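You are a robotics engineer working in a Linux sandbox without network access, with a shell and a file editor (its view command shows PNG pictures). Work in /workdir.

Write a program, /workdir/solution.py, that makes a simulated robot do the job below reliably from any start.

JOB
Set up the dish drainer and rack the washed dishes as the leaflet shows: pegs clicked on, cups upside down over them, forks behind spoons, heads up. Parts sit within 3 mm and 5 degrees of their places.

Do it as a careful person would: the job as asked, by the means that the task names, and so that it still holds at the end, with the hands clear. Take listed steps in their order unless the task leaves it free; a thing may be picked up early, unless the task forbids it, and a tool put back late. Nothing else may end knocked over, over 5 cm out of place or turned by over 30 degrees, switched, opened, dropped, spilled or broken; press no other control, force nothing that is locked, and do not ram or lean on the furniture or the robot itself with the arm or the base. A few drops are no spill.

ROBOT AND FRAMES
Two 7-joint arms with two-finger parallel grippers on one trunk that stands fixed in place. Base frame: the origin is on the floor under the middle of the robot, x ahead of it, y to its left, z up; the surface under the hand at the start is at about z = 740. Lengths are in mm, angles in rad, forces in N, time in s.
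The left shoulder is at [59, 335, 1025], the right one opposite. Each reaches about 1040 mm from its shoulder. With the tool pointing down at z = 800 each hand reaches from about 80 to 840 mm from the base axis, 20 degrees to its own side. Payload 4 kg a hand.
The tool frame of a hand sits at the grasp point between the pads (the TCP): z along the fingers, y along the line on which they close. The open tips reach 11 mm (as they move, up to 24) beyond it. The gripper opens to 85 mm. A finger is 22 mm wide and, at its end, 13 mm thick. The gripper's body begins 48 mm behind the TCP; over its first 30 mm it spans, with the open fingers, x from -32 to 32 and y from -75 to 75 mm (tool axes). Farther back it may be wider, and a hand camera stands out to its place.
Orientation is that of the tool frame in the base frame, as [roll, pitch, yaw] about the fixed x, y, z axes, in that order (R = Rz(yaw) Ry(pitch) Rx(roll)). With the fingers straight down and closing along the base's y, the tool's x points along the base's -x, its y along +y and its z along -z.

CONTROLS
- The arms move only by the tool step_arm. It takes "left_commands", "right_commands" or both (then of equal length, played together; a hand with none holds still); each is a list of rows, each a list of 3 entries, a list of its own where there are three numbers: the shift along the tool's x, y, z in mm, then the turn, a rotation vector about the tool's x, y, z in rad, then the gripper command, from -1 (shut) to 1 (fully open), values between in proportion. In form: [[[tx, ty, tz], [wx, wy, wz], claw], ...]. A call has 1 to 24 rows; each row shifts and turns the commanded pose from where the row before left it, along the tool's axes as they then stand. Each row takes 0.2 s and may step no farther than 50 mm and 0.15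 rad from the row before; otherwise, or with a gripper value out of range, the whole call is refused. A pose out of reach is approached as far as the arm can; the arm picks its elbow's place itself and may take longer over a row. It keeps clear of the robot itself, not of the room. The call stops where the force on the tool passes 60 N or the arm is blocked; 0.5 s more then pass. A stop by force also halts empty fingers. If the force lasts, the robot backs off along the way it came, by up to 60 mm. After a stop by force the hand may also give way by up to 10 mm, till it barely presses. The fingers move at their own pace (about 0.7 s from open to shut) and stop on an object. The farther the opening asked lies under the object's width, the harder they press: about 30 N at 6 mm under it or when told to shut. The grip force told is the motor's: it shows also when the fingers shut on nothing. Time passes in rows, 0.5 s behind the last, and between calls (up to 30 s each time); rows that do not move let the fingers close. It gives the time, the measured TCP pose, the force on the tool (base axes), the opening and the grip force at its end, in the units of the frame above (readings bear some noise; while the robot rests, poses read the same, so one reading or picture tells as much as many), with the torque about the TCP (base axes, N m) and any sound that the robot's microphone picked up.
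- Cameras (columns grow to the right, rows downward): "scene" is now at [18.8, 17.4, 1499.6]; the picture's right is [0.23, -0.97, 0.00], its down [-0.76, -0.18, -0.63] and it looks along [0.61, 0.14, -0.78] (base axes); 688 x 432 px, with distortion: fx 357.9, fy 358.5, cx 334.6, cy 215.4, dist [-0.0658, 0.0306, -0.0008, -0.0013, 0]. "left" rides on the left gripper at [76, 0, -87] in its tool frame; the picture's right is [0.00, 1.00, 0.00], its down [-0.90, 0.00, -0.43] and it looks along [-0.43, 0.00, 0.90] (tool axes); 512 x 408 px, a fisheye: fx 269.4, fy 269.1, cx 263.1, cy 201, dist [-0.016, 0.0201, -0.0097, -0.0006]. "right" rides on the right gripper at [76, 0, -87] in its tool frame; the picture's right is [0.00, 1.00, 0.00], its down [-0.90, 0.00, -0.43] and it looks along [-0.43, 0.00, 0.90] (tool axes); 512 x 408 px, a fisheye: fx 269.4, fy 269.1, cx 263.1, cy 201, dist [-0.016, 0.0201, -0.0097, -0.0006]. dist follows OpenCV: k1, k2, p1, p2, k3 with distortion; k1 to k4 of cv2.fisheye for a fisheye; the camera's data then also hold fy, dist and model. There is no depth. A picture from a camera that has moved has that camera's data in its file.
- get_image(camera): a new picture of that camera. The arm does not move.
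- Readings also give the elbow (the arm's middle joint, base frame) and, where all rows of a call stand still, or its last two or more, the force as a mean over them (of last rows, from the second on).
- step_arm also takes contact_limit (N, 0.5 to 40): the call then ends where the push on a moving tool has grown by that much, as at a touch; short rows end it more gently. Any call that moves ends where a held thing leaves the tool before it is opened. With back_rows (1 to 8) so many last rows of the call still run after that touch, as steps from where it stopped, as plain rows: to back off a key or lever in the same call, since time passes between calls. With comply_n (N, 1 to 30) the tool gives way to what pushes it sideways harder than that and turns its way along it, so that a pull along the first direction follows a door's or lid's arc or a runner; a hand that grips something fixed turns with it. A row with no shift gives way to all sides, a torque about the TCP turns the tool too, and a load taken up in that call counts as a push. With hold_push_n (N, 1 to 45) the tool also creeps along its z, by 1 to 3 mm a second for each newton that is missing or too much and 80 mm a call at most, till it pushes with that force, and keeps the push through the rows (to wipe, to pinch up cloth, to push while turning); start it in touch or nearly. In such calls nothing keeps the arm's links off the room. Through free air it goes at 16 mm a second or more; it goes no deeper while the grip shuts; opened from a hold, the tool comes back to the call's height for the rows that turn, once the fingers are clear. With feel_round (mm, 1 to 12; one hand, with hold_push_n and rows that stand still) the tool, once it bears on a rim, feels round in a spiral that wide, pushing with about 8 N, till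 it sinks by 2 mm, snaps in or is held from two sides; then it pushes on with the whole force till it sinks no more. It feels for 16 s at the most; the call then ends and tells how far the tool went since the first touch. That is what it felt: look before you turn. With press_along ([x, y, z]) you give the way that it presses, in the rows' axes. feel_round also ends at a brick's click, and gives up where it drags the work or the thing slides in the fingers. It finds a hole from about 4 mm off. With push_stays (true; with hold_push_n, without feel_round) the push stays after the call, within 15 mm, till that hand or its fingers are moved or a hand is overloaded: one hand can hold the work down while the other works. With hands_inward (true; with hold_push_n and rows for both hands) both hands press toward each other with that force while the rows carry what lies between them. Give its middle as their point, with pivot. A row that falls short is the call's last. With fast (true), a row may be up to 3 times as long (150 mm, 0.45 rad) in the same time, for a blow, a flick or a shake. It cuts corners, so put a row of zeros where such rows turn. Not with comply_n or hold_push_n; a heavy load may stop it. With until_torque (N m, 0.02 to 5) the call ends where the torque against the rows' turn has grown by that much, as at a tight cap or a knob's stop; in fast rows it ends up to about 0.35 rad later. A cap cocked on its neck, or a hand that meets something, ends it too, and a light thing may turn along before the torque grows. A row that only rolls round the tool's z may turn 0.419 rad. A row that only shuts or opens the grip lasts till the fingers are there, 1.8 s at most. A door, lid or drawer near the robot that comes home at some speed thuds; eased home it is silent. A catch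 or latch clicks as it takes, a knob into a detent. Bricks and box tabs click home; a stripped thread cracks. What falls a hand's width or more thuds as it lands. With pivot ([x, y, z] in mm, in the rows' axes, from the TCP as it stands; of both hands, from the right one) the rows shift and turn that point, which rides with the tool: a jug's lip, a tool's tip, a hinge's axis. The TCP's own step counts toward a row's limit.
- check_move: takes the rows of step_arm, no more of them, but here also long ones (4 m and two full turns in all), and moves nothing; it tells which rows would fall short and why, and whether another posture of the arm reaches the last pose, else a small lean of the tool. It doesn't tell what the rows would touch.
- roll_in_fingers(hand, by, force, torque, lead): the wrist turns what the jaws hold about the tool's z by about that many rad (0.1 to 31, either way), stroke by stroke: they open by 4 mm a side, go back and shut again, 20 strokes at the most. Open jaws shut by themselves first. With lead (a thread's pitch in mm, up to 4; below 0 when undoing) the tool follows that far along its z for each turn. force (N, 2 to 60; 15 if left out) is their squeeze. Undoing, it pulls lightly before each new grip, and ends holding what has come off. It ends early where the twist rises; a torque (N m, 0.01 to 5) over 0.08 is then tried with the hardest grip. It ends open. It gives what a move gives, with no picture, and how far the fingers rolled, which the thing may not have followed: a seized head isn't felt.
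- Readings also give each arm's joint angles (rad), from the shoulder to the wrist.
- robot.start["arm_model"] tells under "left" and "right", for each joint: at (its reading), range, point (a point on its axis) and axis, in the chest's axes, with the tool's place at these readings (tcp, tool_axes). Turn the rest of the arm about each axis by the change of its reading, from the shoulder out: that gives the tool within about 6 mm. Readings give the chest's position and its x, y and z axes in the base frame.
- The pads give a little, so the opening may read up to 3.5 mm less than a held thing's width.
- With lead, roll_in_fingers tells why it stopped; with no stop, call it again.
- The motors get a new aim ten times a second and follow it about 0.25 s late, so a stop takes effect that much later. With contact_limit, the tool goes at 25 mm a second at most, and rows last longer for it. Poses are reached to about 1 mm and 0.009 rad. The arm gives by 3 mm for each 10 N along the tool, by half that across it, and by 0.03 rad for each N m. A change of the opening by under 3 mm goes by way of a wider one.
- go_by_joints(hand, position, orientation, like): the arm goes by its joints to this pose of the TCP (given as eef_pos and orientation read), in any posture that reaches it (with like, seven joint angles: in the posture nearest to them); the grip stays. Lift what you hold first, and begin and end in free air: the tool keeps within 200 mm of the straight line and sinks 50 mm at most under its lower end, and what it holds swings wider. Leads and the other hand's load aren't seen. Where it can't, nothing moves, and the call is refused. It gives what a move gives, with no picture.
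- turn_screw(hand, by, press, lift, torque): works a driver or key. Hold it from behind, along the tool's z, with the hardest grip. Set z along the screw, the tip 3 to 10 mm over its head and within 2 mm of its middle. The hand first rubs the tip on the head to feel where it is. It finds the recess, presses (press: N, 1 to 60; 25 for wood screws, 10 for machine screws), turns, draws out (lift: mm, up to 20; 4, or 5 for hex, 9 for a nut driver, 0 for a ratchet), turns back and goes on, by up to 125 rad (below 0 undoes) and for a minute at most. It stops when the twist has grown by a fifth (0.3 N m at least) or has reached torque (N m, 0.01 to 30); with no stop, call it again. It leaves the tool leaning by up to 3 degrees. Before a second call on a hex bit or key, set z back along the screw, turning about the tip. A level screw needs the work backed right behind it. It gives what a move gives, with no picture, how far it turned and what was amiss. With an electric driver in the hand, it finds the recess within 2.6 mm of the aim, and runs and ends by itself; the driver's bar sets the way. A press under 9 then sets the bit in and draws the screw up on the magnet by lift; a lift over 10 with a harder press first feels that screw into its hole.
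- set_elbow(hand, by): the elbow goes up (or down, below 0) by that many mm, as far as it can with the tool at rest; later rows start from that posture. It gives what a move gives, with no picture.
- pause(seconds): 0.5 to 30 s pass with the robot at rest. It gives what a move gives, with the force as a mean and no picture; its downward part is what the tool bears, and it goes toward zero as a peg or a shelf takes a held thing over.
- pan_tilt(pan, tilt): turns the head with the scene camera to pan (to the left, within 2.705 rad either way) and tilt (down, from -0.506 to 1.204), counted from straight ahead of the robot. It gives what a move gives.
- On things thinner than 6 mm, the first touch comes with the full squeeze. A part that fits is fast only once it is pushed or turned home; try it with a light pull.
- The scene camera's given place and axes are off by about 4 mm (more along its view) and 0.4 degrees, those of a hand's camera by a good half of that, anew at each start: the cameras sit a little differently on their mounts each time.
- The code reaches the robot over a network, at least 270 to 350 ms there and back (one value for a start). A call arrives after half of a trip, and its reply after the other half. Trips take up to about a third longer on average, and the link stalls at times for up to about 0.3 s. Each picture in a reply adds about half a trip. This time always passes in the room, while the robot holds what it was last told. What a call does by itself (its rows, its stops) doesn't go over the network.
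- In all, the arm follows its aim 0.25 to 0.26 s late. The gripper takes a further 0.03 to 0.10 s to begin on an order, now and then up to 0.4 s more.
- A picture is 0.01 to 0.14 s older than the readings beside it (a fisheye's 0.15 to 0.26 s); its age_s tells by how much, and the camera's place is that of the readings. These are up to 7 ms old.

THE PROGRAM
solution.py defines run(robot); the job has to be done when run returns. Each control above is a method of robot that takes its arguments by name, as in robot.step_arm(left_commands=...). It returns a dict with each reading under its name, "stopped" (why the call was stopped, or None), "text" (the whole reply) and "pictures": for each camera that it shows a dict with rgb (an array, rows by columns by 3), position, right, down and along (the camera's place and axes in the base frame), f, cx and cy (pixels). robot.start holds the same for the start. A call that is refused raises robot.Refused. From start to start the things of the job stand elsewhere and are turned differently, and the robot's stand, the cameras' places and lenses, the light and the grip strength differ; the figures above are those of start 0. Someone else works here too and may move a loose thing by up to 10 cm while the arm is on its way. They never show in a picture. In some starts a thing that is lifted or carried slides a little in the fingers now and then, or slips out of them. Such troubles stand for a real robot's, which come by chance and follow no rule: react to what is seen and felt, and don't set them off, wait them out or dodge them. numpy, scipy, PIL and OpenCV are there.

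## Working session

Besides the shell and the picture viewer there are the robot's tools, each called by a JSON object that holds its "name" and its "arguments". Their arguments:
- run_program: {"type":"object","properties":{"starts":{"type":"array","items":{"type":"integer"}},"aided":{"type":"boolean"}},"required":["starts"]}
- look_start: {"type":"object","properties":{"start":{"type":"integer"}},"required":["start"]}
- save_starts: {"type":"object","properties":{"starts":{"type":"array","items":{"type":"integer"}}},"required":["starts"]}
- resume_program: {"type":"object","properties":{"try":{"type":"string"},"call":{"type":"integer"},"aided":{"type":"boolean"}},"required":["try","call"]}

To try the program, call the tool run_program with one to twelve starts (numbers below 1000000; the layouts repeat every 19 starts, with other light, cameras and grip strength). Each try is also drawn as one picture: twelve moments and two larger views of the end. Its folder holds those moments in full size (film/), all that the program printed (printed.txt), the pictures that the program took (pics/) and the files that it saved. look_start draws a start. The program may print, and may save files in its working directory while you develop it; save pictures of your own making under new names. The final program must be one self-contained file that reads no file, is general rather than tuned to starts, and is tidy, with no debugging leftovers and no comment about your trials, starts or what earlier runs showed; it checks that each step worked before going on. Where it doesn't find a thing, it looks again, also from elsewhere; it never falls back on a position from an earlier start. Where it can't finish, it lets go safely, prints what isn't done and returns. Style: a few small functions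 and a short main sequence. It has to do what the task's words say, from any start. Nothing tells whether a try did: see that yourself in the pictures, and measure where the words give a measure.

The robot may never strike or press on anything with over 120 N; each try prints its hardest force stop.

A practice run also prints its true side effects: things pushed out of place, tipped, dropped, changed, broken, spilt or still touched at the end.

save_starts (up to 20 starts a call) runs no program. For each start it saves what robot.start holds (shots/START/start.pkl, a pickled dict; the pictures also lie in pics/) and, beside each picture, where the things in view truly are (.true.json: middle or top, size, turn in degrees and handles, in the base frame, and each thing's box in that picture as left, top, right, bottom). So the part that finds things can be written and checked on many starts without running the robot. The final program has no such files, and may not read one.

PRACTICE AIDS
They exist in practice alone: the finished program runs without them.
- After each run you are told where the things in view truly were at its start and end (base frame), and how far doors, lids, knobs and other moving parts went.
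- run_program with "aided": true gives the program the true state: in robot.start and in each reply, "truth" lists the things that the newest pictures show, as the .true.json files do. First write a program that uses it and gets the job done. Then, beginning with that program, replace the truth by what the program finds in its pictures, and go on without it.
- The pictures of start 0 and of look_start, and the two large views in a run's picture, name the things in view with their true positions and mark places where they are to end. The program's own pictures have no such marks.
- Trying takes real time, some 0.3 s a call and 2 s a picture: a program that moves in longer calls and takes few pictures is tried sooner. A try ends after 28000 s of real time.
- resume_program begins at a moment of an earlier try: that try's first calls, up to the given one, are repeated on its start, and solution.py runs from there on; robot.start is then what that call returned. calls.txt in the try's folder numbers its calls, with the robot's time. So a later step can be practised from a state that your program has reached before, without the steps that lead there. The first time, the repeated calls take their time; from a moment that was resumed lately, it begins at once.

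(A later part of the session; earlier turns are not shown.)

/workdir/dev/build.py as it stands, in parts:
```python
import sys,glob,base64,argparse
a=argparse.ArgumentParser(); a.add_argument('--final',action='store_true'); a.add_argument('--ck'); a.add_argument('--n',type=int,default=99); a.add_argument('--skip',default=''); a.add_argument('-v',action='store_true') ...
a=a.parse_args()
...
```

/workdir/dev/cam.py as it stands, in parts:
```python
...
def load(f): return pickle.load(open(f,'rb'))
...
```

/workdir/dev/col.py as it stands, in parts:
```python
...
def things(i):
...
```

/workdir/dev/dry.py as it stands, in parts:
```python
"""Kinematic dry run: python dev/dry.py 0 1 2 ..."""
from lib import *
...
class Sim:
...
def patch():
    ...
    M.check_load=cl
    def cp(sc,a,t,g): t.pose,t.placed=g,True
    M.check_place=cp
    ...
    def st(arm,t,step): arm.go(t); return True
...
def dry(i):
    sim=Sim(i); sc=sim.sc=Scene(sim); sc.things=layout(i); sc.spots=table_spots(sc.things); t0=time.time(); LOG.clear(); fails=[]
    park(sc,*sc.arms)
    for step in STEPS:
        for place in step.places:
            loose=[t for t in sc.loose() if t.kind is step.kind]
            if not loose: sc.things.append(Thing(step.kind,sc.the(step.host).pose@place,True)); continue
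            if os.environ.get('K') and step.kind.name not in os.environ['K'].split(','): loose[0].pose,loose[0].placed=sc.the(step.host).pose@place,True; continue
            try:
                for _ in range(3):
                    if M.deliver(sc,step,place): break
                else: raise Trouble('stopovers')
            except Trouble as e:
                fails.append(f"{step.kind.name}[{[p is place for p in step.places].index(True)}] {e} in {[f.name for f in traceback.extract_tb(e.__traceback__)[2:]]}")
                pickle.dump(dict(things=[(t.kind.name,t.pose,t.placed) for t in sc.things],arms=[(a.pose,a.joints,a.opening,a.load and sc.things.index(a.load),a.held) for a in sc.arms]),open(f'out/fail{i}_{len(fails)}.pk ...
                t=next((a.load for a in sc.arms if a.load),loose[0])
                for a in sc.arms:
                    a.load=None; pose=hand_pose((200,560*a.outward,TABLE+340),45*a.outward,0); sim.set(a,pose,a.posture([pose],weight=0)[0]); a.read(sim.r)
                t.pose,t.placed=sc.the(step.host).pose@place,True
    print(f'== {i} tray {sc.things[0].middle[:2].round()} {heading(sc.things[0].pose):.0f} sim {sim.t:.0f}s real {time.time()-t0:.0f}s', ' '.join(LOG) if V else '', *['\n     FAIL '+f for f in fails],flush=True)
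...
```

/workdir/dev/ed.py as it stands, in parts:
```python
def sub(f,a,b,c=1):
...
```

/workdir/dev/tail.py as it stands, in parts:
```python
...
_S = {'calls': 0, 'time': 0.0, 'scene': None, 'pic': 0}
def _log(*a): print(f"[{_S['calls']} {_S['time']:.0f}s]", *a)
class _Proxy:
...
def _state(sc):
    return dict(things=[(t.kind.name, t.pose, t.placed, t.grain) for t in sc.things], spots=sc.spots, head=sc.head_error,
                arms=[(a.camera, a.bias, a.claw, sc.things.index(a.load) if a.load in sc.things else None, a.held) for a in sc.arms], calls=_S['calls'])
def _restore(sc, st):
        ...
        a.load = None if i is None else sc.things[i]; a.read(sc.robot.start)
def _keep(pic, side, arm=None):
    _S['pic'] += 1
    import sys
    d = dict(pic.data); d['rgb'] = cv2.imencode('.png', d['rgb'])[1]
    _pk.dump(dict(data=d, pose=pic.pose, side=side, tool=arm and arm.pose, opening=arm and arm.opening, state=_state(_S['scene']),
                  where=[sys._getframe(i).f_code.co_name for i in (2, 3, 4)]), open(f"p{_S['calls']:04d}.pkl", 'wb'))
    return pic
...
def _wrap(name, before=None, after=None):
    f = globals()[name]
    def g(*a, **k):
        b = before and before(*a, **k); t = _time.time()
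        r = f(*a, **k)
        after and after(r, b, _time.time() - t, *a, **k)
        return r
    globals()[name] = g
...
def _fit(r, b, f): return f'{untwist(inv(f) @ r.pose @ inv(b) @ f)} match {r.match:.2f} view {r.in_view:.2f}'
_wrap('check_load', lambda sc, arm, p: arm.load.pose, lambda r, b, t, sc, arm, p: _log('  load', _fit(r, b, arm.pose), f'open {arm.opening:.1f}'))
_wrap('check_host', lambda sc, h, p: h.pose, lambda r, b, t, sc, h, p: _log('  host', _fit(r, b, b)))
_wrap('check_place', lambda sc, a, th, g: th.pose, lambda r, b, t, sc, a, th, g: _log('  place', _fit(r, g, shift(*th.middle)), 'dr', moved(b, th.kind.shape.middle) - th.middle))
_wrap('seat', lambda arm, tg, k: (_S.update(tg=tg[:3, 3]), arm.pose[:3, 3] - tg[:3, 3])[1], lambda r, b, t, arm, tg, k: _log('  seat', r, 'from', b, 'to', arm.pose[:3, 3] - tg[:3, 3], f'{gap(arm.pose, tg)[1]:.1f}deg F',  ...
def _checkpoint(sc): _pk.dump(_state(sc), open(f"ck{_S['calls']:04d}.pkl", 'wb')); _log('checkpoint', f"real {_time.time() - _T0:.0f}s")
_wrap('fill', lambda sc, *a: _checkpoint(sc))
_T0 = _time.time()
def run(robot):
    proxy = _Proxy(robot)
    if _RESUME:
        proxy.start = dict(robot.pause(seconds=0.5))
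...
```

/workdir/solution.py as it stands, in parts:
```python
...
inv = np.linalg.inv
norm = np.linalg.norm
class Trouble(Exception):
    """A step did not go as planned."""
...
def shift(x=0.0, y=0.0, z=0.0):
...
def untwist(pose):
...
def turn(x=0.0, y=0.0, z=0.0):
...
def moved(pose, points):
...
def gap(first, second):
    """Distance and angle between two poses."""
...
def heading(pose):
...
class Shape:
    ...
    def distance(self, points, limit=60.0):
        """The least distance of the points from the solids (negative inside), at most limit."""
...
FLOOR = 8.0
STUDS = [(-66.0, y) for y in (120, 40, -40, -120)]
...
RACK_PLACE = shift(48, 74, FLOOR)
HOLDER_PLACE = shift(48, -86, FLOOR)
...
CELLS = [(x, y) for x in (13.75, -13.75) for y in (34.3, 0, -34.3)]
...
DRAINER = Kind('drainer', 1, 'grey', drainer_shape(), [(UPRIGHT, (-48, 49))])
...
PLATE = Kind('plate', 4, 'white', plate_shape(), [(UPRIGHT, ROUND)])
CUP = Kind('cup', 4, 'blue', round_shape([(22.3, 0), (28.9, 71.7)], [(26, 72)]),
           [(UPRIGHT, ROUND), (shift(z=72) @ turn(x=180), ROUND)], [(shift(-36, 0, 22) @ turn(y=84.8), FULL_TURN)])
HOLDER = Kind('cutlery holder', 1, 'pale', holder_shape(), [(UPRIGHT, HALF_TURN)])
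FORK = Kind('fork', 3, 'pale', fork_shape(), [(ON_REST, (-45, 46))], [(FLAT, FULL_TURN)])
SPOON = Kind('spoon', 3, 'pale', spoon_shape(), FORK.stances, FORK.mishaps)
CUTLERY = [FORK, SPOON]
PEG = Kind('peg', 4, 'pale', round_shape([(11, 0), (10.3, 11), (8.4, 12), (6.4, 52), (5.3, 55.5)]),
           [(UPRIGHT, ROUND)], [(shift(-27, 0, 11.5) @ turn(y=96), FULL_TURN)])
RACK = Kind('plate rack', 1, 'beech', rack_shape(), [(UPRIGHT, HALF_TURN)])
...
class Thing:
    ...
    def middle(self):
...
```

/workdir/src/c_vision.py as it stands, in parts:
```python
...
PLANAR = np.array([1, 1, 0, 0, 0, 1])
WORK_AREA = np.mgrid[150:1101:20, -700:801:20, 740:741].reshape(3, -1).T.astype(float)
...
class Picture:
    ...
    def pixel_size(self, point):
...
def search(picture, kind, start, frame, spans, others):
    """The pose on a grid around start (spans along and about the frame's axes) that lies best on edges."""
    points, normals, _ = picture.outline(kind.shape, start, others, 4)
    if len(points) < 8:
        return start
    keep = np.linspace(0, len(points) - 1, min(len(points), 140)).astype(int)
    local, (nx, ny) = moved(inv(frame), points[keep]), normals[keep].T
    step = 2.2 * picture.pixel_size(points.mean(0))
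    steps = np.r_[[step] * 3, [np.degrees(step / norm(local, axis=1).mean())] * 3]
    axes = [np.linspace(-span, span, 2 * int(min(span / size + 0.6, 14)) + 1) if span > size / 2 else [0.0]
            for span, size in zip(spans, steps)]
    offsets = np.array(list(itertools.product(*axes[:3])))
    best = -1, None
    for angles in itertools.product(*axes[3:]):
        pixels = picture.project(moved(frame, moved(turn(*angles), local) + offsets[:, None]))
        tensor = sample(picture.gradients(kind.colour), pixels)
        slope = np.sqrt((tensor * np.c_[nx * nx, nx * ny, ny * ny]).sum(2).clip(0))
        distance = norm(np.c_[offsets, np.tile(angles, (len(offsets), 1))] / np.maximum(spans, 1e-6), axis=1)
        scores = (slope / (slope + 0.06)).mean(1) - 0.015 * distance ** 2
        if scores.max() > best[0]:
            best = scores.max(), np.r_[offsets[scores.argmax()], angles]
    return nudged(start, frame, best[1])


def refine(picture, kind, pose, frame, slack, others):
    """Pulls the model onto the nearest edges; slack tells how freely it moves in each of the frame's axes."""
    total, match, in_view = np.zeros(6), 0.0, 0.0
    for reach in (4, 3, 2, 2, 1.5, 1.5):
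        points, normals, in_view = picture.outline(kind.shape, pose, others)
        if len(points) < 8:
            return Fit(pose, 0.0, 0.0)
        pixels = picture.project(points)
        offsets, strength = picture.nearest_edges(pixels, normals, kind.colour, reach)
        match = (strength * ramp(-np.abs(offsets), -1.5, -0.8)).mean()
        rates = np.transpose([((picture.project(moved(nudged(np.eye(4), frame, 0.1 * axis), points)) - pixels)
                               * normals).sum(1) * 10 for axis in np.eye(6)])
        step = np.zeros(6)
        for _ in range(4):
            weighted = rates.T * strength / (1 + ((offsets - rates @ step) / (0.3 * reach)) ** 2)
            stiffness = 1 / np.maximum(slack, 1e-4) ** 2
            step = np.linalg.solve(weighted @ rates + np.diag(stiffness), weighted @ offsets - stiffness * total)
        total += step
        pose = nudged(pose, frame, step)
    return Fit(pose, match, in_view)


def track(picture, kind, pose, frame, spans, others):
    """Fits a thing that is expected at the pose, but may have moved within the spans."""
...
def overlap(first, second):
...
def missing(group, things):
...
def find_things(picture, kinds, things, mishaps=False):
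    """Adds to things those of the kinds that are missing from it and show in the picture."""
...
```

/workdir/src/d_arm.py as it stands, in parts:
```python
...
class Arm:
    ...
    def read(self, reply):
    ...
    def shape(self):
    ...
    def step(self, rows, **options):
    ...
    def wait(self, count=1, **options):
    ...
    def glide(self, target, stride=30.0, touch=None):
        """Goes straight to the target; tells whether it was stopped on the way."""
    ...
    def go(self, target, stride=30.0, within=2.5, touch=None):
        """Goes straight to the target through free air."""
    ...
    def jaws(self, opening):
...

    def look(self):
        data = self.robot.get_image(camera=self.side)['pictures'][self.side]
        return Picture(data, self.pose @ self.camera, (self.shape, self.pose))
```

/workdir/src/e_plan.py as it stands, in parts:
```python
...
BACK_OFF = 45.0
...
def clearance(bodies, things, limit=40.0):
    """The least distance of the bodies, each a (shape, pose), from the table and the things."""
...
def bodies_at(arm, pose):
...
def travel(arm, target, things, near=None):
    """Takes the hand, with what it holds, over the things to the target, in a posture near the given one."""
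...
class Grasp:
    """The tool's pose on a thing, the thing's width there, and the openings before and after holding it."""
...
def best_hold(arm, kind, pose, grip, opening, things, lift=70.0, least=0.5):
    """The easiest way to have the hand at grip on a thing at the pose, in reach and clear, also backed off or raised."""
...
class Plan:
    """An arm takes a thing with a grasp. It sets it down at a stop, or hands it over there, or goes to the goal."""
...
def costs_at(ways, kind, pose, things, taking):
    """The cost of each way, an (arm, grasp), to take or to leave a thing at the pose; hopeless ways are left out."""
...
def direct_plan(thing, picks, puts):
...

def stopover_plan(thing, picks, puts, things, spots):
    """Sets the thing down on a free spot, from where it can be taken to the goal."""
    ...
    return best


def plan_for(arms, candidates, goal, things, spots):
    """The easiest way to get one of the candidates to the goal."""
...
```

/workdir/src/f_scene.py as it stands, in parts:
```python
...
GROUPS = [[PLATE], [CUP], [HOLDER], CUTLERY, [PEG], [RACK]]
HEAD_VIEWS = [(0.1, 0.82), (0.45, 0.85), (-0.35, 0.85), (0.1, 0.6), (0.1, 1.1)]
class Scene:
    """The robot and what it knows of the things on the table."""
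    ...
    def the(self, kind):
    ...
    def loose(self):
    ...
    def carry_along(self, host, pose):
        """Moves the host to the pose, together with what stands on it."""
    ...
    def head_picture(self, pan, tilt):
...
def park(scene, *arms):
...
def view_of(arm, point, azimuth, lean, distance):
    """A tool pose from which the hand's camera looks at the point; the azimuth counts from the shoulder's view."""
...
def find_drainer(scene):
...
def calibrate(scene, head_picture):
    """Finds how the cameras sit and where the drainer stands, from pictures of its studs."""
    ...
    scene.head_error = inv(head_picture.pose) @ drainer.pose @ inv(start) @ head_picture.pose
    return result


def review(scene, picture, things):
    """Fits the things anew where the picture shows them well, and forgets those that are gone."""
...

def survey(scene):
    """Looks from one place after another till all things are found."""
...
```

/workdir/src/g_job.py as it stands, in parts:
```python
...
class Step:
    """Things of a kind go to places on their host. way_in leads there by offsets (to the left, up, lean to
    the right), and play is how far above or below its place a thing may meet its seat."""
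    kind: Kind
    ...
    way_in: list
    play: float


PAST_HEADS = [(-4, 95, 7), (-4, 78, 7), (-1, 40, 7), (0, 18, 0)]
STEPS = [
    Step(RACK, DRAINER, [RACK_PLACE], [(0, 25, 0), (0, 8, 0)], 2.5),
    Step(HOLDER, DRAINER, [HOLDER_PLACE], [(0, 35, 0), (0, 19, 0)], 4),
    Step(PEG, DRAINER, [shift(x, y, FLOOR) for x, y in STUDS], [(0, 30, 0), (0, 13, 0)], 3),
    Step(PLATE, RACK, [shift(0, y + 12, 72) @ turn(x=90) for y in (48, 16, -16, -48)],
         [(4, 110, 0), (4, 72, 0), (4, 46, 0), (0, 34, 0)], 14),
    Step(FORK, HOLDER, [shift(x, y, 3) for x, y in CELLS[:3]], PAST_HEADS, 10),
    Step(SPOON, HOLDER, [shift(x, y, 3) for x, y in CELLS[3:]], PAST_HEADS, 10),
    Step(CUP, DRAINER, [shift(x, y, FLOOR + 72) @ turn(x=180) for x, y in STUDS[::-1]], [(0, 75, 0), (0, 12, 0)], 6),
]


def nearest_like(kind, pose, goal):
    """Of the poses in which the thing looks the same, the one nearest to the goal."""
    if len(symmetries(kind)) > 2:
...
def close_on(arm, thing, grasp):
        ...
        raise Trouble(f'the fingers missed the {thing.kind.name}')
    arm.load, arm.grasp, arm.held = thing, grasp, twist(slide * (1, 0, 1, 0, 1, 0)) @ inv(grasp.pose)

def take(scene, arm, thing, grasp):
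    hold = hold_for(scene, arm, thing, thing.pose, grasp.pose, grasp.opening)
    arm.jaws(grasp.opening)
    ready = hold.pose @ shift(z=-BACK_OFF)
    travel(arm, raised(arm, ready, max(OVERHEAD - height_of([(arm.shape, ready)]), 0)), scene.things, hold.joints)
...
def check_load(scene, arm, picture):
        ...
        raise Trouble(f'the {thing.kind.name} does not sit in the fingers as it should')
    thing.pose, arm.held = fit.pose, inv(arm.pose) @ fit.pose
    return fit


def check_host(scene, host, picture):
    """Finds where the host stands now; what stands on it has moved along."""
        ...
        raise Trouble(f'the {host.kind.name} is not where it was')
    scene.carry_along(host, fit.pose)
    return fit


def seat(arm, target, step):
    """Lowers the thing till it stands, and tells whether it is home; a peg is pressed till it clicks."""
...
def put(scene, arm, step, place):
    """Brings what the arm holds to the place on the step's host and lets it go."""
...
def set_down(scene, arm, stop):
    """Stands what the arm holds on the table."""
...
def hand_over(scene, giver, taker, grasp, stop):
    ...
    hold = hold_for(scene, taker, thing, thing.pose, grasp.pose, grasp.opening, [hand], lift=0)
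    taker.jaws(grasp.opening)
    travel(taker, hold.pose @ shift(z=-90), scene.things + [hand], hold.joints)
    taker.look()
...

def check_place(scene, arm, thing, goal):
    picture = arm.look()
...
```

```bash
cd /workdir; python - <<'E'
import sys; sys.path.insert(0,'dev')
from ed import sub
sub('src/c_vision.py',"step = 2.2 * picture.pixel_size(points.mean(0))","step = 1.6 * picture.pixel_size(points.mean(0))")
sub('src/c_vision.py',"            weighted = rates.T * strength / (1 + ((offsets - rates @ step) / (0.3 * reach)) ** 2)\n","            weighted = rates.T * min(1, 20 / len(points)) * strength / (1 + ((offsets - rates @ step) / (0.3 * reach)) ** 2)\n")
# ---- plan
s=open('src/e_plan.py').read()
a=s.index("def stopover_plan"); b=s.index("def plan_for")
s=s[:a]+'''def free_stands(kind, things, spots, near):
    """For the free ones of the spots, nearest first, the poses in which a thing of the kind can rest there."""
    for spot in sorted(spots, key=lambda spot: norm(spot - near)):
        if all(other.kind.shape.distance(moved(inv(other.pose), [spot + (0, 0, 10)]), 200) > kind.shape.radius + 15
               for other in things):
            yield [shift(*spot) @ turn(z=yaw) @ stance for stance, headings in
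                   (kind.mishaps if kind in CUTLERY else kind.stances) for yaw in range(*headings, 30)]


def stopover_plan(thing, picks, puts, things, spots):
    """Sets the thing down on a free spot, from where it can be taken to the goal."""
    best, kind = Plan(), thing.kind
    for stops in itertools.islice(free_stands(kind, things, spots, (thing.middle + (1040, 0, 1480)) / 3), 12):
        for stop in stops:
            leave = costs_at(list(picks)[:4], kind, stop, things, False)
            take = costs_at(list(puts)[:4], kind, stop, things, True) if leave else {}
            if take:
                first, second = direct_plan(thing, picks, leave), direct_plan(thing, take, puts)
                plan = Plan(first.cost + second.cost + 3, thing, first.arm, first.grasp, stop)
                best = min(best, plan, key=lambda option: option.cost)
        if best.cost < np.inf:
            break
    return best


'''+s[b:]
open('src/e_plan.py','w').write(s)
# ---- scene
s=open('src/f_scene.py').read()
a=s.index("def survey(")
s=s[:a]+'''def look_closely(scene):
    """Shows the things that are only roughly known to a hand's camera."""
    for thing in sorted(scene.loose(), key=lambda thing: -thing.middle[1]):
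        if thing in scene.things and thing.grain > 2:
            arm = scene.arms[int(thing.middle[1] < 0)]
            with contextlib.suppress(Trouble):
                park(scene, *[other for other in scene.arms if other is not arm])
                travel(arm, view_of(arm, thing.middle, 0, 20, 300), scene.things)
                picture = arm.look()
                review(scene, picture, [other for other in scene.loose() if picture.pixel_size(other.middle) < 2])


def follow_drainer(scene, picture):
    drainer = scene.the(DRAINER)
    fit = track(picture, DRAINER, drainer.pose, shift(*drainer.middle), PLANAR * np.repeat([105, 30], 3),
                scene.others(drainer))
    if fit.match > 0.5 and fit.in_view > 0.3 and gap(fit.pose, drainer.pose)[0] > 6:
        scene.carry_along(drainer, fit.pose)


def survey(scene):
    """Looks from one place after another till all things are found."""
    def pictures():
        for pan, tilt in HEAD_VIEWS:
            park(scene, *scene.arms)
            picture = scene.head_picture(pan, tilt)
            follow_drainer(scene, picture)
            yield picture
        for arm, (x, y) in itertools.product(scene.arms, ((-100, 100), (100, 150), (100, 400), (-150, 400))):
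            with contextlib.suppress(Trouble):
                park(scene, *[other for other in scene.arms if other is not arm])
                point = moved(scene.the(DRAINER).pose, (x, y * arm.outward, 0))
                travel(arm, view_of(arm, point, 0, 35, 400), scene.things)
                yield arm.look()

    for picture in pictures():
        review(scene, picture, scene.loose())
        for mishaps in (False, False, True):
            find_things(picture, GROUPS, scene.things, mishaps)
        look_closely(scene)
        if not any(missing(group, scene.things) for group in GROUPS):
            return


def table_spots(things):
    """Places among the things, which are surely on the table, away from the rest that the cutlery lies on."""
    hull = ConvexHull([thing.middle[:2] for thing in things]).equations
    return [spot for spot in WORK_AREA if (spot[:2] % 40 < 20).all() and (hull @ (*spot[:2], 1)).max() < -40
            and all(norm(spot - thing.middle) > 140 for thing in things if thing.kind in CUTLERY)]
'''
s=s.replace("    return result\n","")
open('src/f_scene.py','w').write(s)
# ---- job
s=open('src/g_job.py').read()
s=s.replace('''    the right), and play is how far above or below its place a thing may meet its seat."""''','''    the right), play is how far above or below its place a thing may meet its seat, and sway is how it may
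    shift and lean there once it is let go."""''').replace("    play: float\n","    play: float\n    sway: tuple\n")
a=s.index("STEPS = ["); b=s.index("def nearest_like")
s=s[:a]+'''STEPS = [
    Step(RACK, DRAINER, [RACK_PLACE], [(0, 25, 0), (0, 8, 0)], 2.5, (5, 5, 0, 0, 0, 3)),
    Step(HOLDER, DRAINER, [HOLDER_PLACE], [(0, 35, 0), (0, 19, 0)], 4, (5, 5, 0, 0, 0, 3)),
    Step(PEG, DRAINER, [shift(x, y, FLOOR) for x, y in STUDS], [(0, 30, 0), (0, 13, 0)], 3, (2, 2, 0, 0, 0, 0)),
    Step(PLATE, RACK, [shift(0, y + 12, 72) @ turn(x=90) for y in (48, 16, -16, -48)],
         [(4, 110, 0), (4, 72, 0), (4, 46, 0), (0, 34, 0)], 14, (3, 5, 0, 6, 0, 0)),
    Step(FORK, HOLDER, [shift(x, y, 3) for x, y in CELLS[:3]], PAST_HEADS, 10, (0, 0, 0, 10, 9, 0)),
    Step(SPOON, HOLDER, [shift(x, y, 3) for x, y in CELLS[3:]], PAST_HEADS, 10, (0, 0, 0, 10, 9, 0)),
    Step(CUP, DRAINER, [shift(x, y, FLOOR + 72) @ turn(x=180) for x, y in STUDS[::-1]], [(0, 75, 0), (0, 12, 0)],
         6, (12, 12, 0, 0, 0, 0)),
]


'''+s[b:]
s=s.replace("    arm.jaws(grasp.opening)\n    ready","    arm.open_for(grasp)\n    ready").replace("    taker.jaws(grasp.opening)\n","    taker.open_for(grasp)\n")
s=s.replace("arm.load, arm.grasp, arm.held = thing, grasp, twist","arm.load, arm.held = thing, twist")
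a=s.index("def check_place(")
s=s[:a]+'''def check_place(scene, arm, thing, step, place):
    """Looks at the thing that was let go, if need be from elsewhere; tells how far it stands from its place."""
    host = scene.the(step.host)
    for azimuth in (None, 0, 50, -50):
        with contextlib.suppress(Trouble):
            if azimuth is not None:
                travel(arm, view_of(arm, thing.middle, azimuth, 40, 270), scene.things)
            picture = arm.look()
            check_host(scene, host, picture)
            goal, frame = host.pose @ place, host.pose @ shift(*place[:3, 3])
            fit = track(picture, thing.kind, goal, frame, np.array(step.sway), scene.others(thing))
            if fit.match > 0.45 and fit.in_view > 0.2:
                thing.pose = fit.pose
                return gap(fit.pose, goal)[0]
    scene.things.remove(thing)
    raise Trouble(f'the {thing.kind.name} is not in its place')


def deliver(scene, step, place, tolerance):
    """Moves one thing of the step's kind to the place, or to a stop on its way there; tells whether it is there."""
    goal = scene.the(step.host).pose @ place
    candidates = [thing for thing in scene.loose() if thing.kind is step.kind]
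    if not candidates:
        raise Trouble(f'there is no {step.kind.name} to be seen')
    in_the_way = [thing for thing in candidates if overlap(thing, Thing(step.kind, goal))]
    plan = plan_for(scene.arms, in_the_way or candidates, goal, scene.things, scene.spots)
    thing, arm = plan.thing, plan.arm
    park(scene, *[other for other in scene.arms if other is not arm])
    take(scene, arm, thing, plan.grasp)
    if plan.taker:
        hand_over(scene, arm, *plan.taker, plan.stop)
        arm = plan.taker[0]
    elif plan.stop is not None:
        set_down(scene, arm, plan.stop)
        return False
    put(scene, arm, step, place)
    thing.placed = check_place(scene, arm, thing, step, place) < tolerance or step.kind is not CUP
    return thing.placed


def resting_place(scene, arm):
    thing, others = arm.load, scene.others(arm.load)
    for stops in free_stands(thing.kind, others, scene.spots, thing.middle):
        for stop in stops:
            if best_hold(arm, thing.kind, stop, inv(arm.held), arm.grasp.release, others).cost < 6:
                return stop
    raise Trouble(f'there is no room to set the {thing.kind.name} down')


def clear_hands(scene):
    """Sets down what the hands still hold and takes them out of the way."""
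    for arm in sorted(scene.arms, key=lambda arm: arm.load is not None):
        arm.wait(3)
        if arm.load and arm.opening < 1.5:
            scene.things.remove(arm.load)
            arm.load = None
        if arm.load:
            set_down(scene, arm, resting_place(scene, arm))
        elif arm.grasp and clearance(bodies_at(arm, arm.pose), scene.things) < 25:
            arm.jaws(arm.grasp.opening)
            arm.glide(arm.pose @ shift(z=-BACK_OFF), touch=10)
        park(scene, arm)


def fill(scene, step, place):
    """Gets a thing to the place; after trouble it clears the hands, looks round and begins anew."""
    troubled = False
    for attempt in range(8):
        try:
            if troubled:
                clear_hands(scene)
                survey(scene)
            troubled = False
            if deliver(scene, step, place, 2.5 + attempt / 2):
                return
        except Trouble as trouble:
            print(f'Trying again: {trouble}.')
            troubled = True
    raise Trouble(f'a {step.kind.name} could not be put in its place')


def prepare(scene):
    park(scene, *scene.arms)
    for attempts_left in (2, 1, 0):
        try:
            scene.things.clear()
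            calibrate(scene, find_drainer(scene))
            break
        except Trouble:
            if not attempts_left:
                raise
    survey(scene)
    scene.spots = table_spots(scene.things)


def run(robot):
    scene = Scene(robot)
    to_do = [(step, place) for step in STEPS for place in step.places]
    try:
        prepare(scene)
        while to_do:
            fill(scene, *to_do[0])
            del to_do[0]
        print('The drainer is set up and the dishes are racked.')
    except Trouble as trouble:
        print(f'Stopped: {trouble}. Not in place: {", ".join(step.kind.name for step, _ in to_do)}.')
    with contextlib.suppress(Trouble):
        clear_hands(scene)
'''
open('src/g_job.py','w').write(s)
sub('src/d_arm.py',"    def look(self):","    def open_for(self, grasp):\n        self.grasp = grasp\n        self.jaws(grasp.opening)\n\n    def look(self):")
# ---- tail
s=open('dev/tail.py').read()
import re
s=re.sub(r"_wrap\('calibrate'.*\n","""_ls = least_squares
def least_squares(*a, **k):
    r = _S['ls'] = _ls(*a, **k); return r
_wrap('calibrate', None, lambda r, b, t, sc, p: _log('calib', len(_S['ls'].fun), round(np.sqrt(np.mean(_S['ls'].fun[:-18] ** 2)), 2), _S['ls'].x[:3], [round(norm(a.bias), 1) for a in sc.arms], untwist(sc.head_error), 'tray', sc.things[0].pose[:2, 3], round(heading(sc.things[0].pose), 2)))
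""",s)
s=re.sub(r"_wrap\('check_place'.*\n","""_wrap('track', None, lambda r, b, t, *a: _S.update(fit=r))
_wrap('check_place', lambda sc, a, th, st, pl: th.pose, lambda r, b, t, sc, a, th, st, pl: _log('  place', _fit(_S['fit'], sc.the(st.host).pose @ pl, sc.the(st.host).pose @ shift(*pl[:3, 3])), 'dr', moved(b, th.kind.shape.middle) - th.middle))
""",s)
s=s.replace("lambda r, b, t, sc, arm, p: _log('  load', _fit(r, b, arm.pose)","lambda r, b, t, sc, arm, p: _log('  load', _fit(_S['fit'], b, arm.pose)").replace("_log('  host', _fit(r, b, b))","_log('  host', _fit(_S['fit'], b, b))")
s=s.replace("a.held) for a in sc.arms]","a.held) for a in sc.arms], grasps=[a.grasp and (a.grasp.pose, a.grasp.width, a.grasp.opening, a.grasp.release) for a in sc.arms]")
s=s.replace("def _keep(","    for a, g in zip(sc.arms, st.get('grasps', ())): a.grasp = g and Grasp(*g)\ndef _keep(")
s=s.replace("_T0 = _time.time()\n","""_wrap('clear_hands', lambda sc: _log('CLEAR', [(a.load and a.load.kind.name, round(a.opening, 1), a.pose[:3, 3]) for a in sc.arms]))
_T0 = _time.time()
_print = print
def print(*a): _print(*a) if str(a[0]).startswith('[') else _print(f"[{_S['calls']} {_S['time']:.0f}s] !!", *a, 'fit', _S.get('fit') and (round(_S['fit'].match, 2), round(_S['fit'].in_view, 2)))
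""")
s=s.replace("        _checkpoint(sc)\n        park(sc, *sc.arms)\n    except Exception:\n        print(_tb.format_exc()[-900:])","        _checkpoint(sc)\n        clear_hands(sc)\n        _log('FINISHED')\n    except Exception:\n        _log(_tb.format_exc()[-700:])\n    open('log.txt', 'w').write(''.join(_LOG)); _print(''.join(l for l in _LOG if any(w in l for w in ('!!', 'STOP', 'FINI', 'Trace', 'thud')))[-900:])")
s=s.replace("""def _log(*a): print(f"[{_S['calls']} {_S['time']:.0f}s]", *a)""","""_LOG = []
def _log(*a): _LOG.append(' '.join(map(str, [f"[{_S['calls']} {_S['time']:.0f}s]", *a])).replace('np.float64', '').replace('array', '') + '\\n')""")
s=s.replace("""def print(*a): _print(*a) if str(a[0]).startswith('[') else _print(f"[{_S['calls']} {_S['time']:.0f}s] !!", *a,""","""def print(*a): _log('!!', *a,""")
s=s.replace("""    f = globals()[name]
    def g""","""    f = globals()[name]
    def g""")
open('dev/tail.py','w').write(s)
sub('src/g_job.py',"inv(arm.pose) @ fit.pose\n    return fit\n","inv(arm.pose) @ fit.pose\n")
sub('src/g_job.py',"    scene.carry_along(host, fit.pose)\n    return fit\n","    scene.carry_along(host, fit.pose)\n")
sub('dev/dry.py',"def cp(sc,a,t,g): t.pose,t.placed=g,True","def cp(sc,a,t,st,pl): t.pose=sc.the(st.host).pose@pl; return 0")
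sub('dev/dry.py',"M.deliver(sc,step,place)","M.deliver(sc,step,place,3)")
E
python dev/t4.py; python dev/build.py; grep -n "_print\|_LOG" solution.py | cut -c1-150
```

```text
p0046 [-0. -0.  0.] 0.62 [-0.2 -0.1  0. ] 0.60 [-0.2 -0.1  0. ] 0.60 0.53 1.4
p0070 [ 0.   0.1 -0. ] 0.73 [0.1 2.1 0.7] 0.77 [0.2 2.1 0.7] 0.76 0.41 1.4
p0095 [-0.3  1.7  0.2] 0.57 [-0.3  1.7  0.2] 0.57 [-0.2  1.8  0.2] 0.56 0.45 2.1
p0120 [-0.1  0.  -0. ] 0.59 [-0.6  1.8  0.1] 0.56 [2.1 1.3 0.3] 0.43 0.47 2.2
p0144 [-0.1 -0.  -0. ] 0.59 [ 0.6 -0.6 -0.5] 0.58 [ 0.5 -0.5 -0.4] 0.58 0.42 1.9
p0167 [0.  0.2 0. ] 0.74 [-0.3  0.5  0.1] 0.75 [-0.2  0.5  0.1] 0.75 0.16 1.6
p0466 [0. 0. 0.] 0.70 [0.1 0.4 0. ] 0.70 [0.1 0.4 0. ] 0.70 0.38 2.3
p0472 [0. 0. 0.] 0.72 [ 0.2  0.2 -0. ] 0.72 [0.2 0.5 0. ] 0.71 0.39 2.5
p0489 [ 0.1  0.  -0. ] 0.73 [ 1.1 -1.2  0. ] 0.62 [0.5 1.5 0.1] 0.69 0.42 1.8
p0495 [ 0.1  0.  -0. ] 0.68 [ 0.2  0.1 -0.1] 0.69 [ 0.2  1.9 -0.1] 0.66 0.44 1.9
p0524 [-0.  0.  0.] 0.51 [ 1.2 -1.2 -0. ] 0.42 [-0.6  2.1  1.4] 0.48 0.37 1.8
p0563 [-0.1  0.   0. ] 0.55 [-0.4  0.7  0. ] 0.55 [-0.3  3.6  0.2] 0.51 0.33 2.5
462 [ 0.8  0.1 -1.3 -0.  -1.1 -0. ] 0.67
485 [ 0.5  0.5 -0.7  0.  -0.7  0. ] 0.76
508 [-0.1  0.  -0.1  0.  -0.   0. ] 0.54
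511 [ 1.4  0.  -1.3  0.   0.5  0. ] 0.76
524 [0.1 0.  0.  0.  0.  0. ] 0.67
543 [ 0.  0.  0. -0. -0.  0.] 0.51
563 [ 0.1 -0.   1.1  0.  -0.1 -0. ] 0.67
1492:np.set_printoptions(suppress=True, precision=1, linewidth=200)
1495:_LOG = []
1496:def _log(*a): _LOG.append(' '.join(map(str, [f"[{_S['calls']} {_S['time']:.0f}s]", *a])).replace('np.float64', '').replace('array', '') + '\n')
1560:_print = print
1582:    open('log.txt', 'w').write(''.join(_LOG)); _print(''.join(l for l in _LOG if any(w in l for w in ('!!', 'STOP', 'FINI', 'Trace', 'thud')))[-9
```

```bash
cd /workdir; ls; wc -l src/*.py dev/*.py; ls runs | tail -5
```

```text
dev
out
pics
runs
shots
solution.py
src
start0
019_start2: first complete job (by resumes). dev/dry.py = kinematic dry run over layouts (V=1, K=kinds); all layouts planned OK.
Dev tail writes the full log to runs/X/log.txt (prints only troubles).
   172 src/a_geometry.py
   152 src/b_models.py
   322 src/c_vision.py
   151 src/d_arm.py
   249 src/e_plan.py
   162 src/f_scene.py
   279 src/g_job.py
  1487 dev/_main.py
    48 dev/base.py
     7 dev/build.py
    33 dev/cal.py
    37 dev/cam.py
    24 dev/col.py
    27 dev/col2.py
    84 dev/dry.py
    46 dev/e1.py
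    14 dev/e2.py
     2 dev/ed.py
    28 dev/fitshape.py
    33 dev/kin.py
    36 dev/lib.py
    26 dev/m2.py
     9 dev/m3.py
    13 dev/meas.py
    19 dev/mos.py
    24 dev/mos2.py
    14 dev/show.py
    21 dev/t1.py
    20 dev/t2.py
    12 dev/t3.py
    10 dev/t4.py
    95 dev/tail.py
    93 dev/tail_x.py
  3749 total
015_start2
016_start2
017_start2
018_start2
019_start2
```

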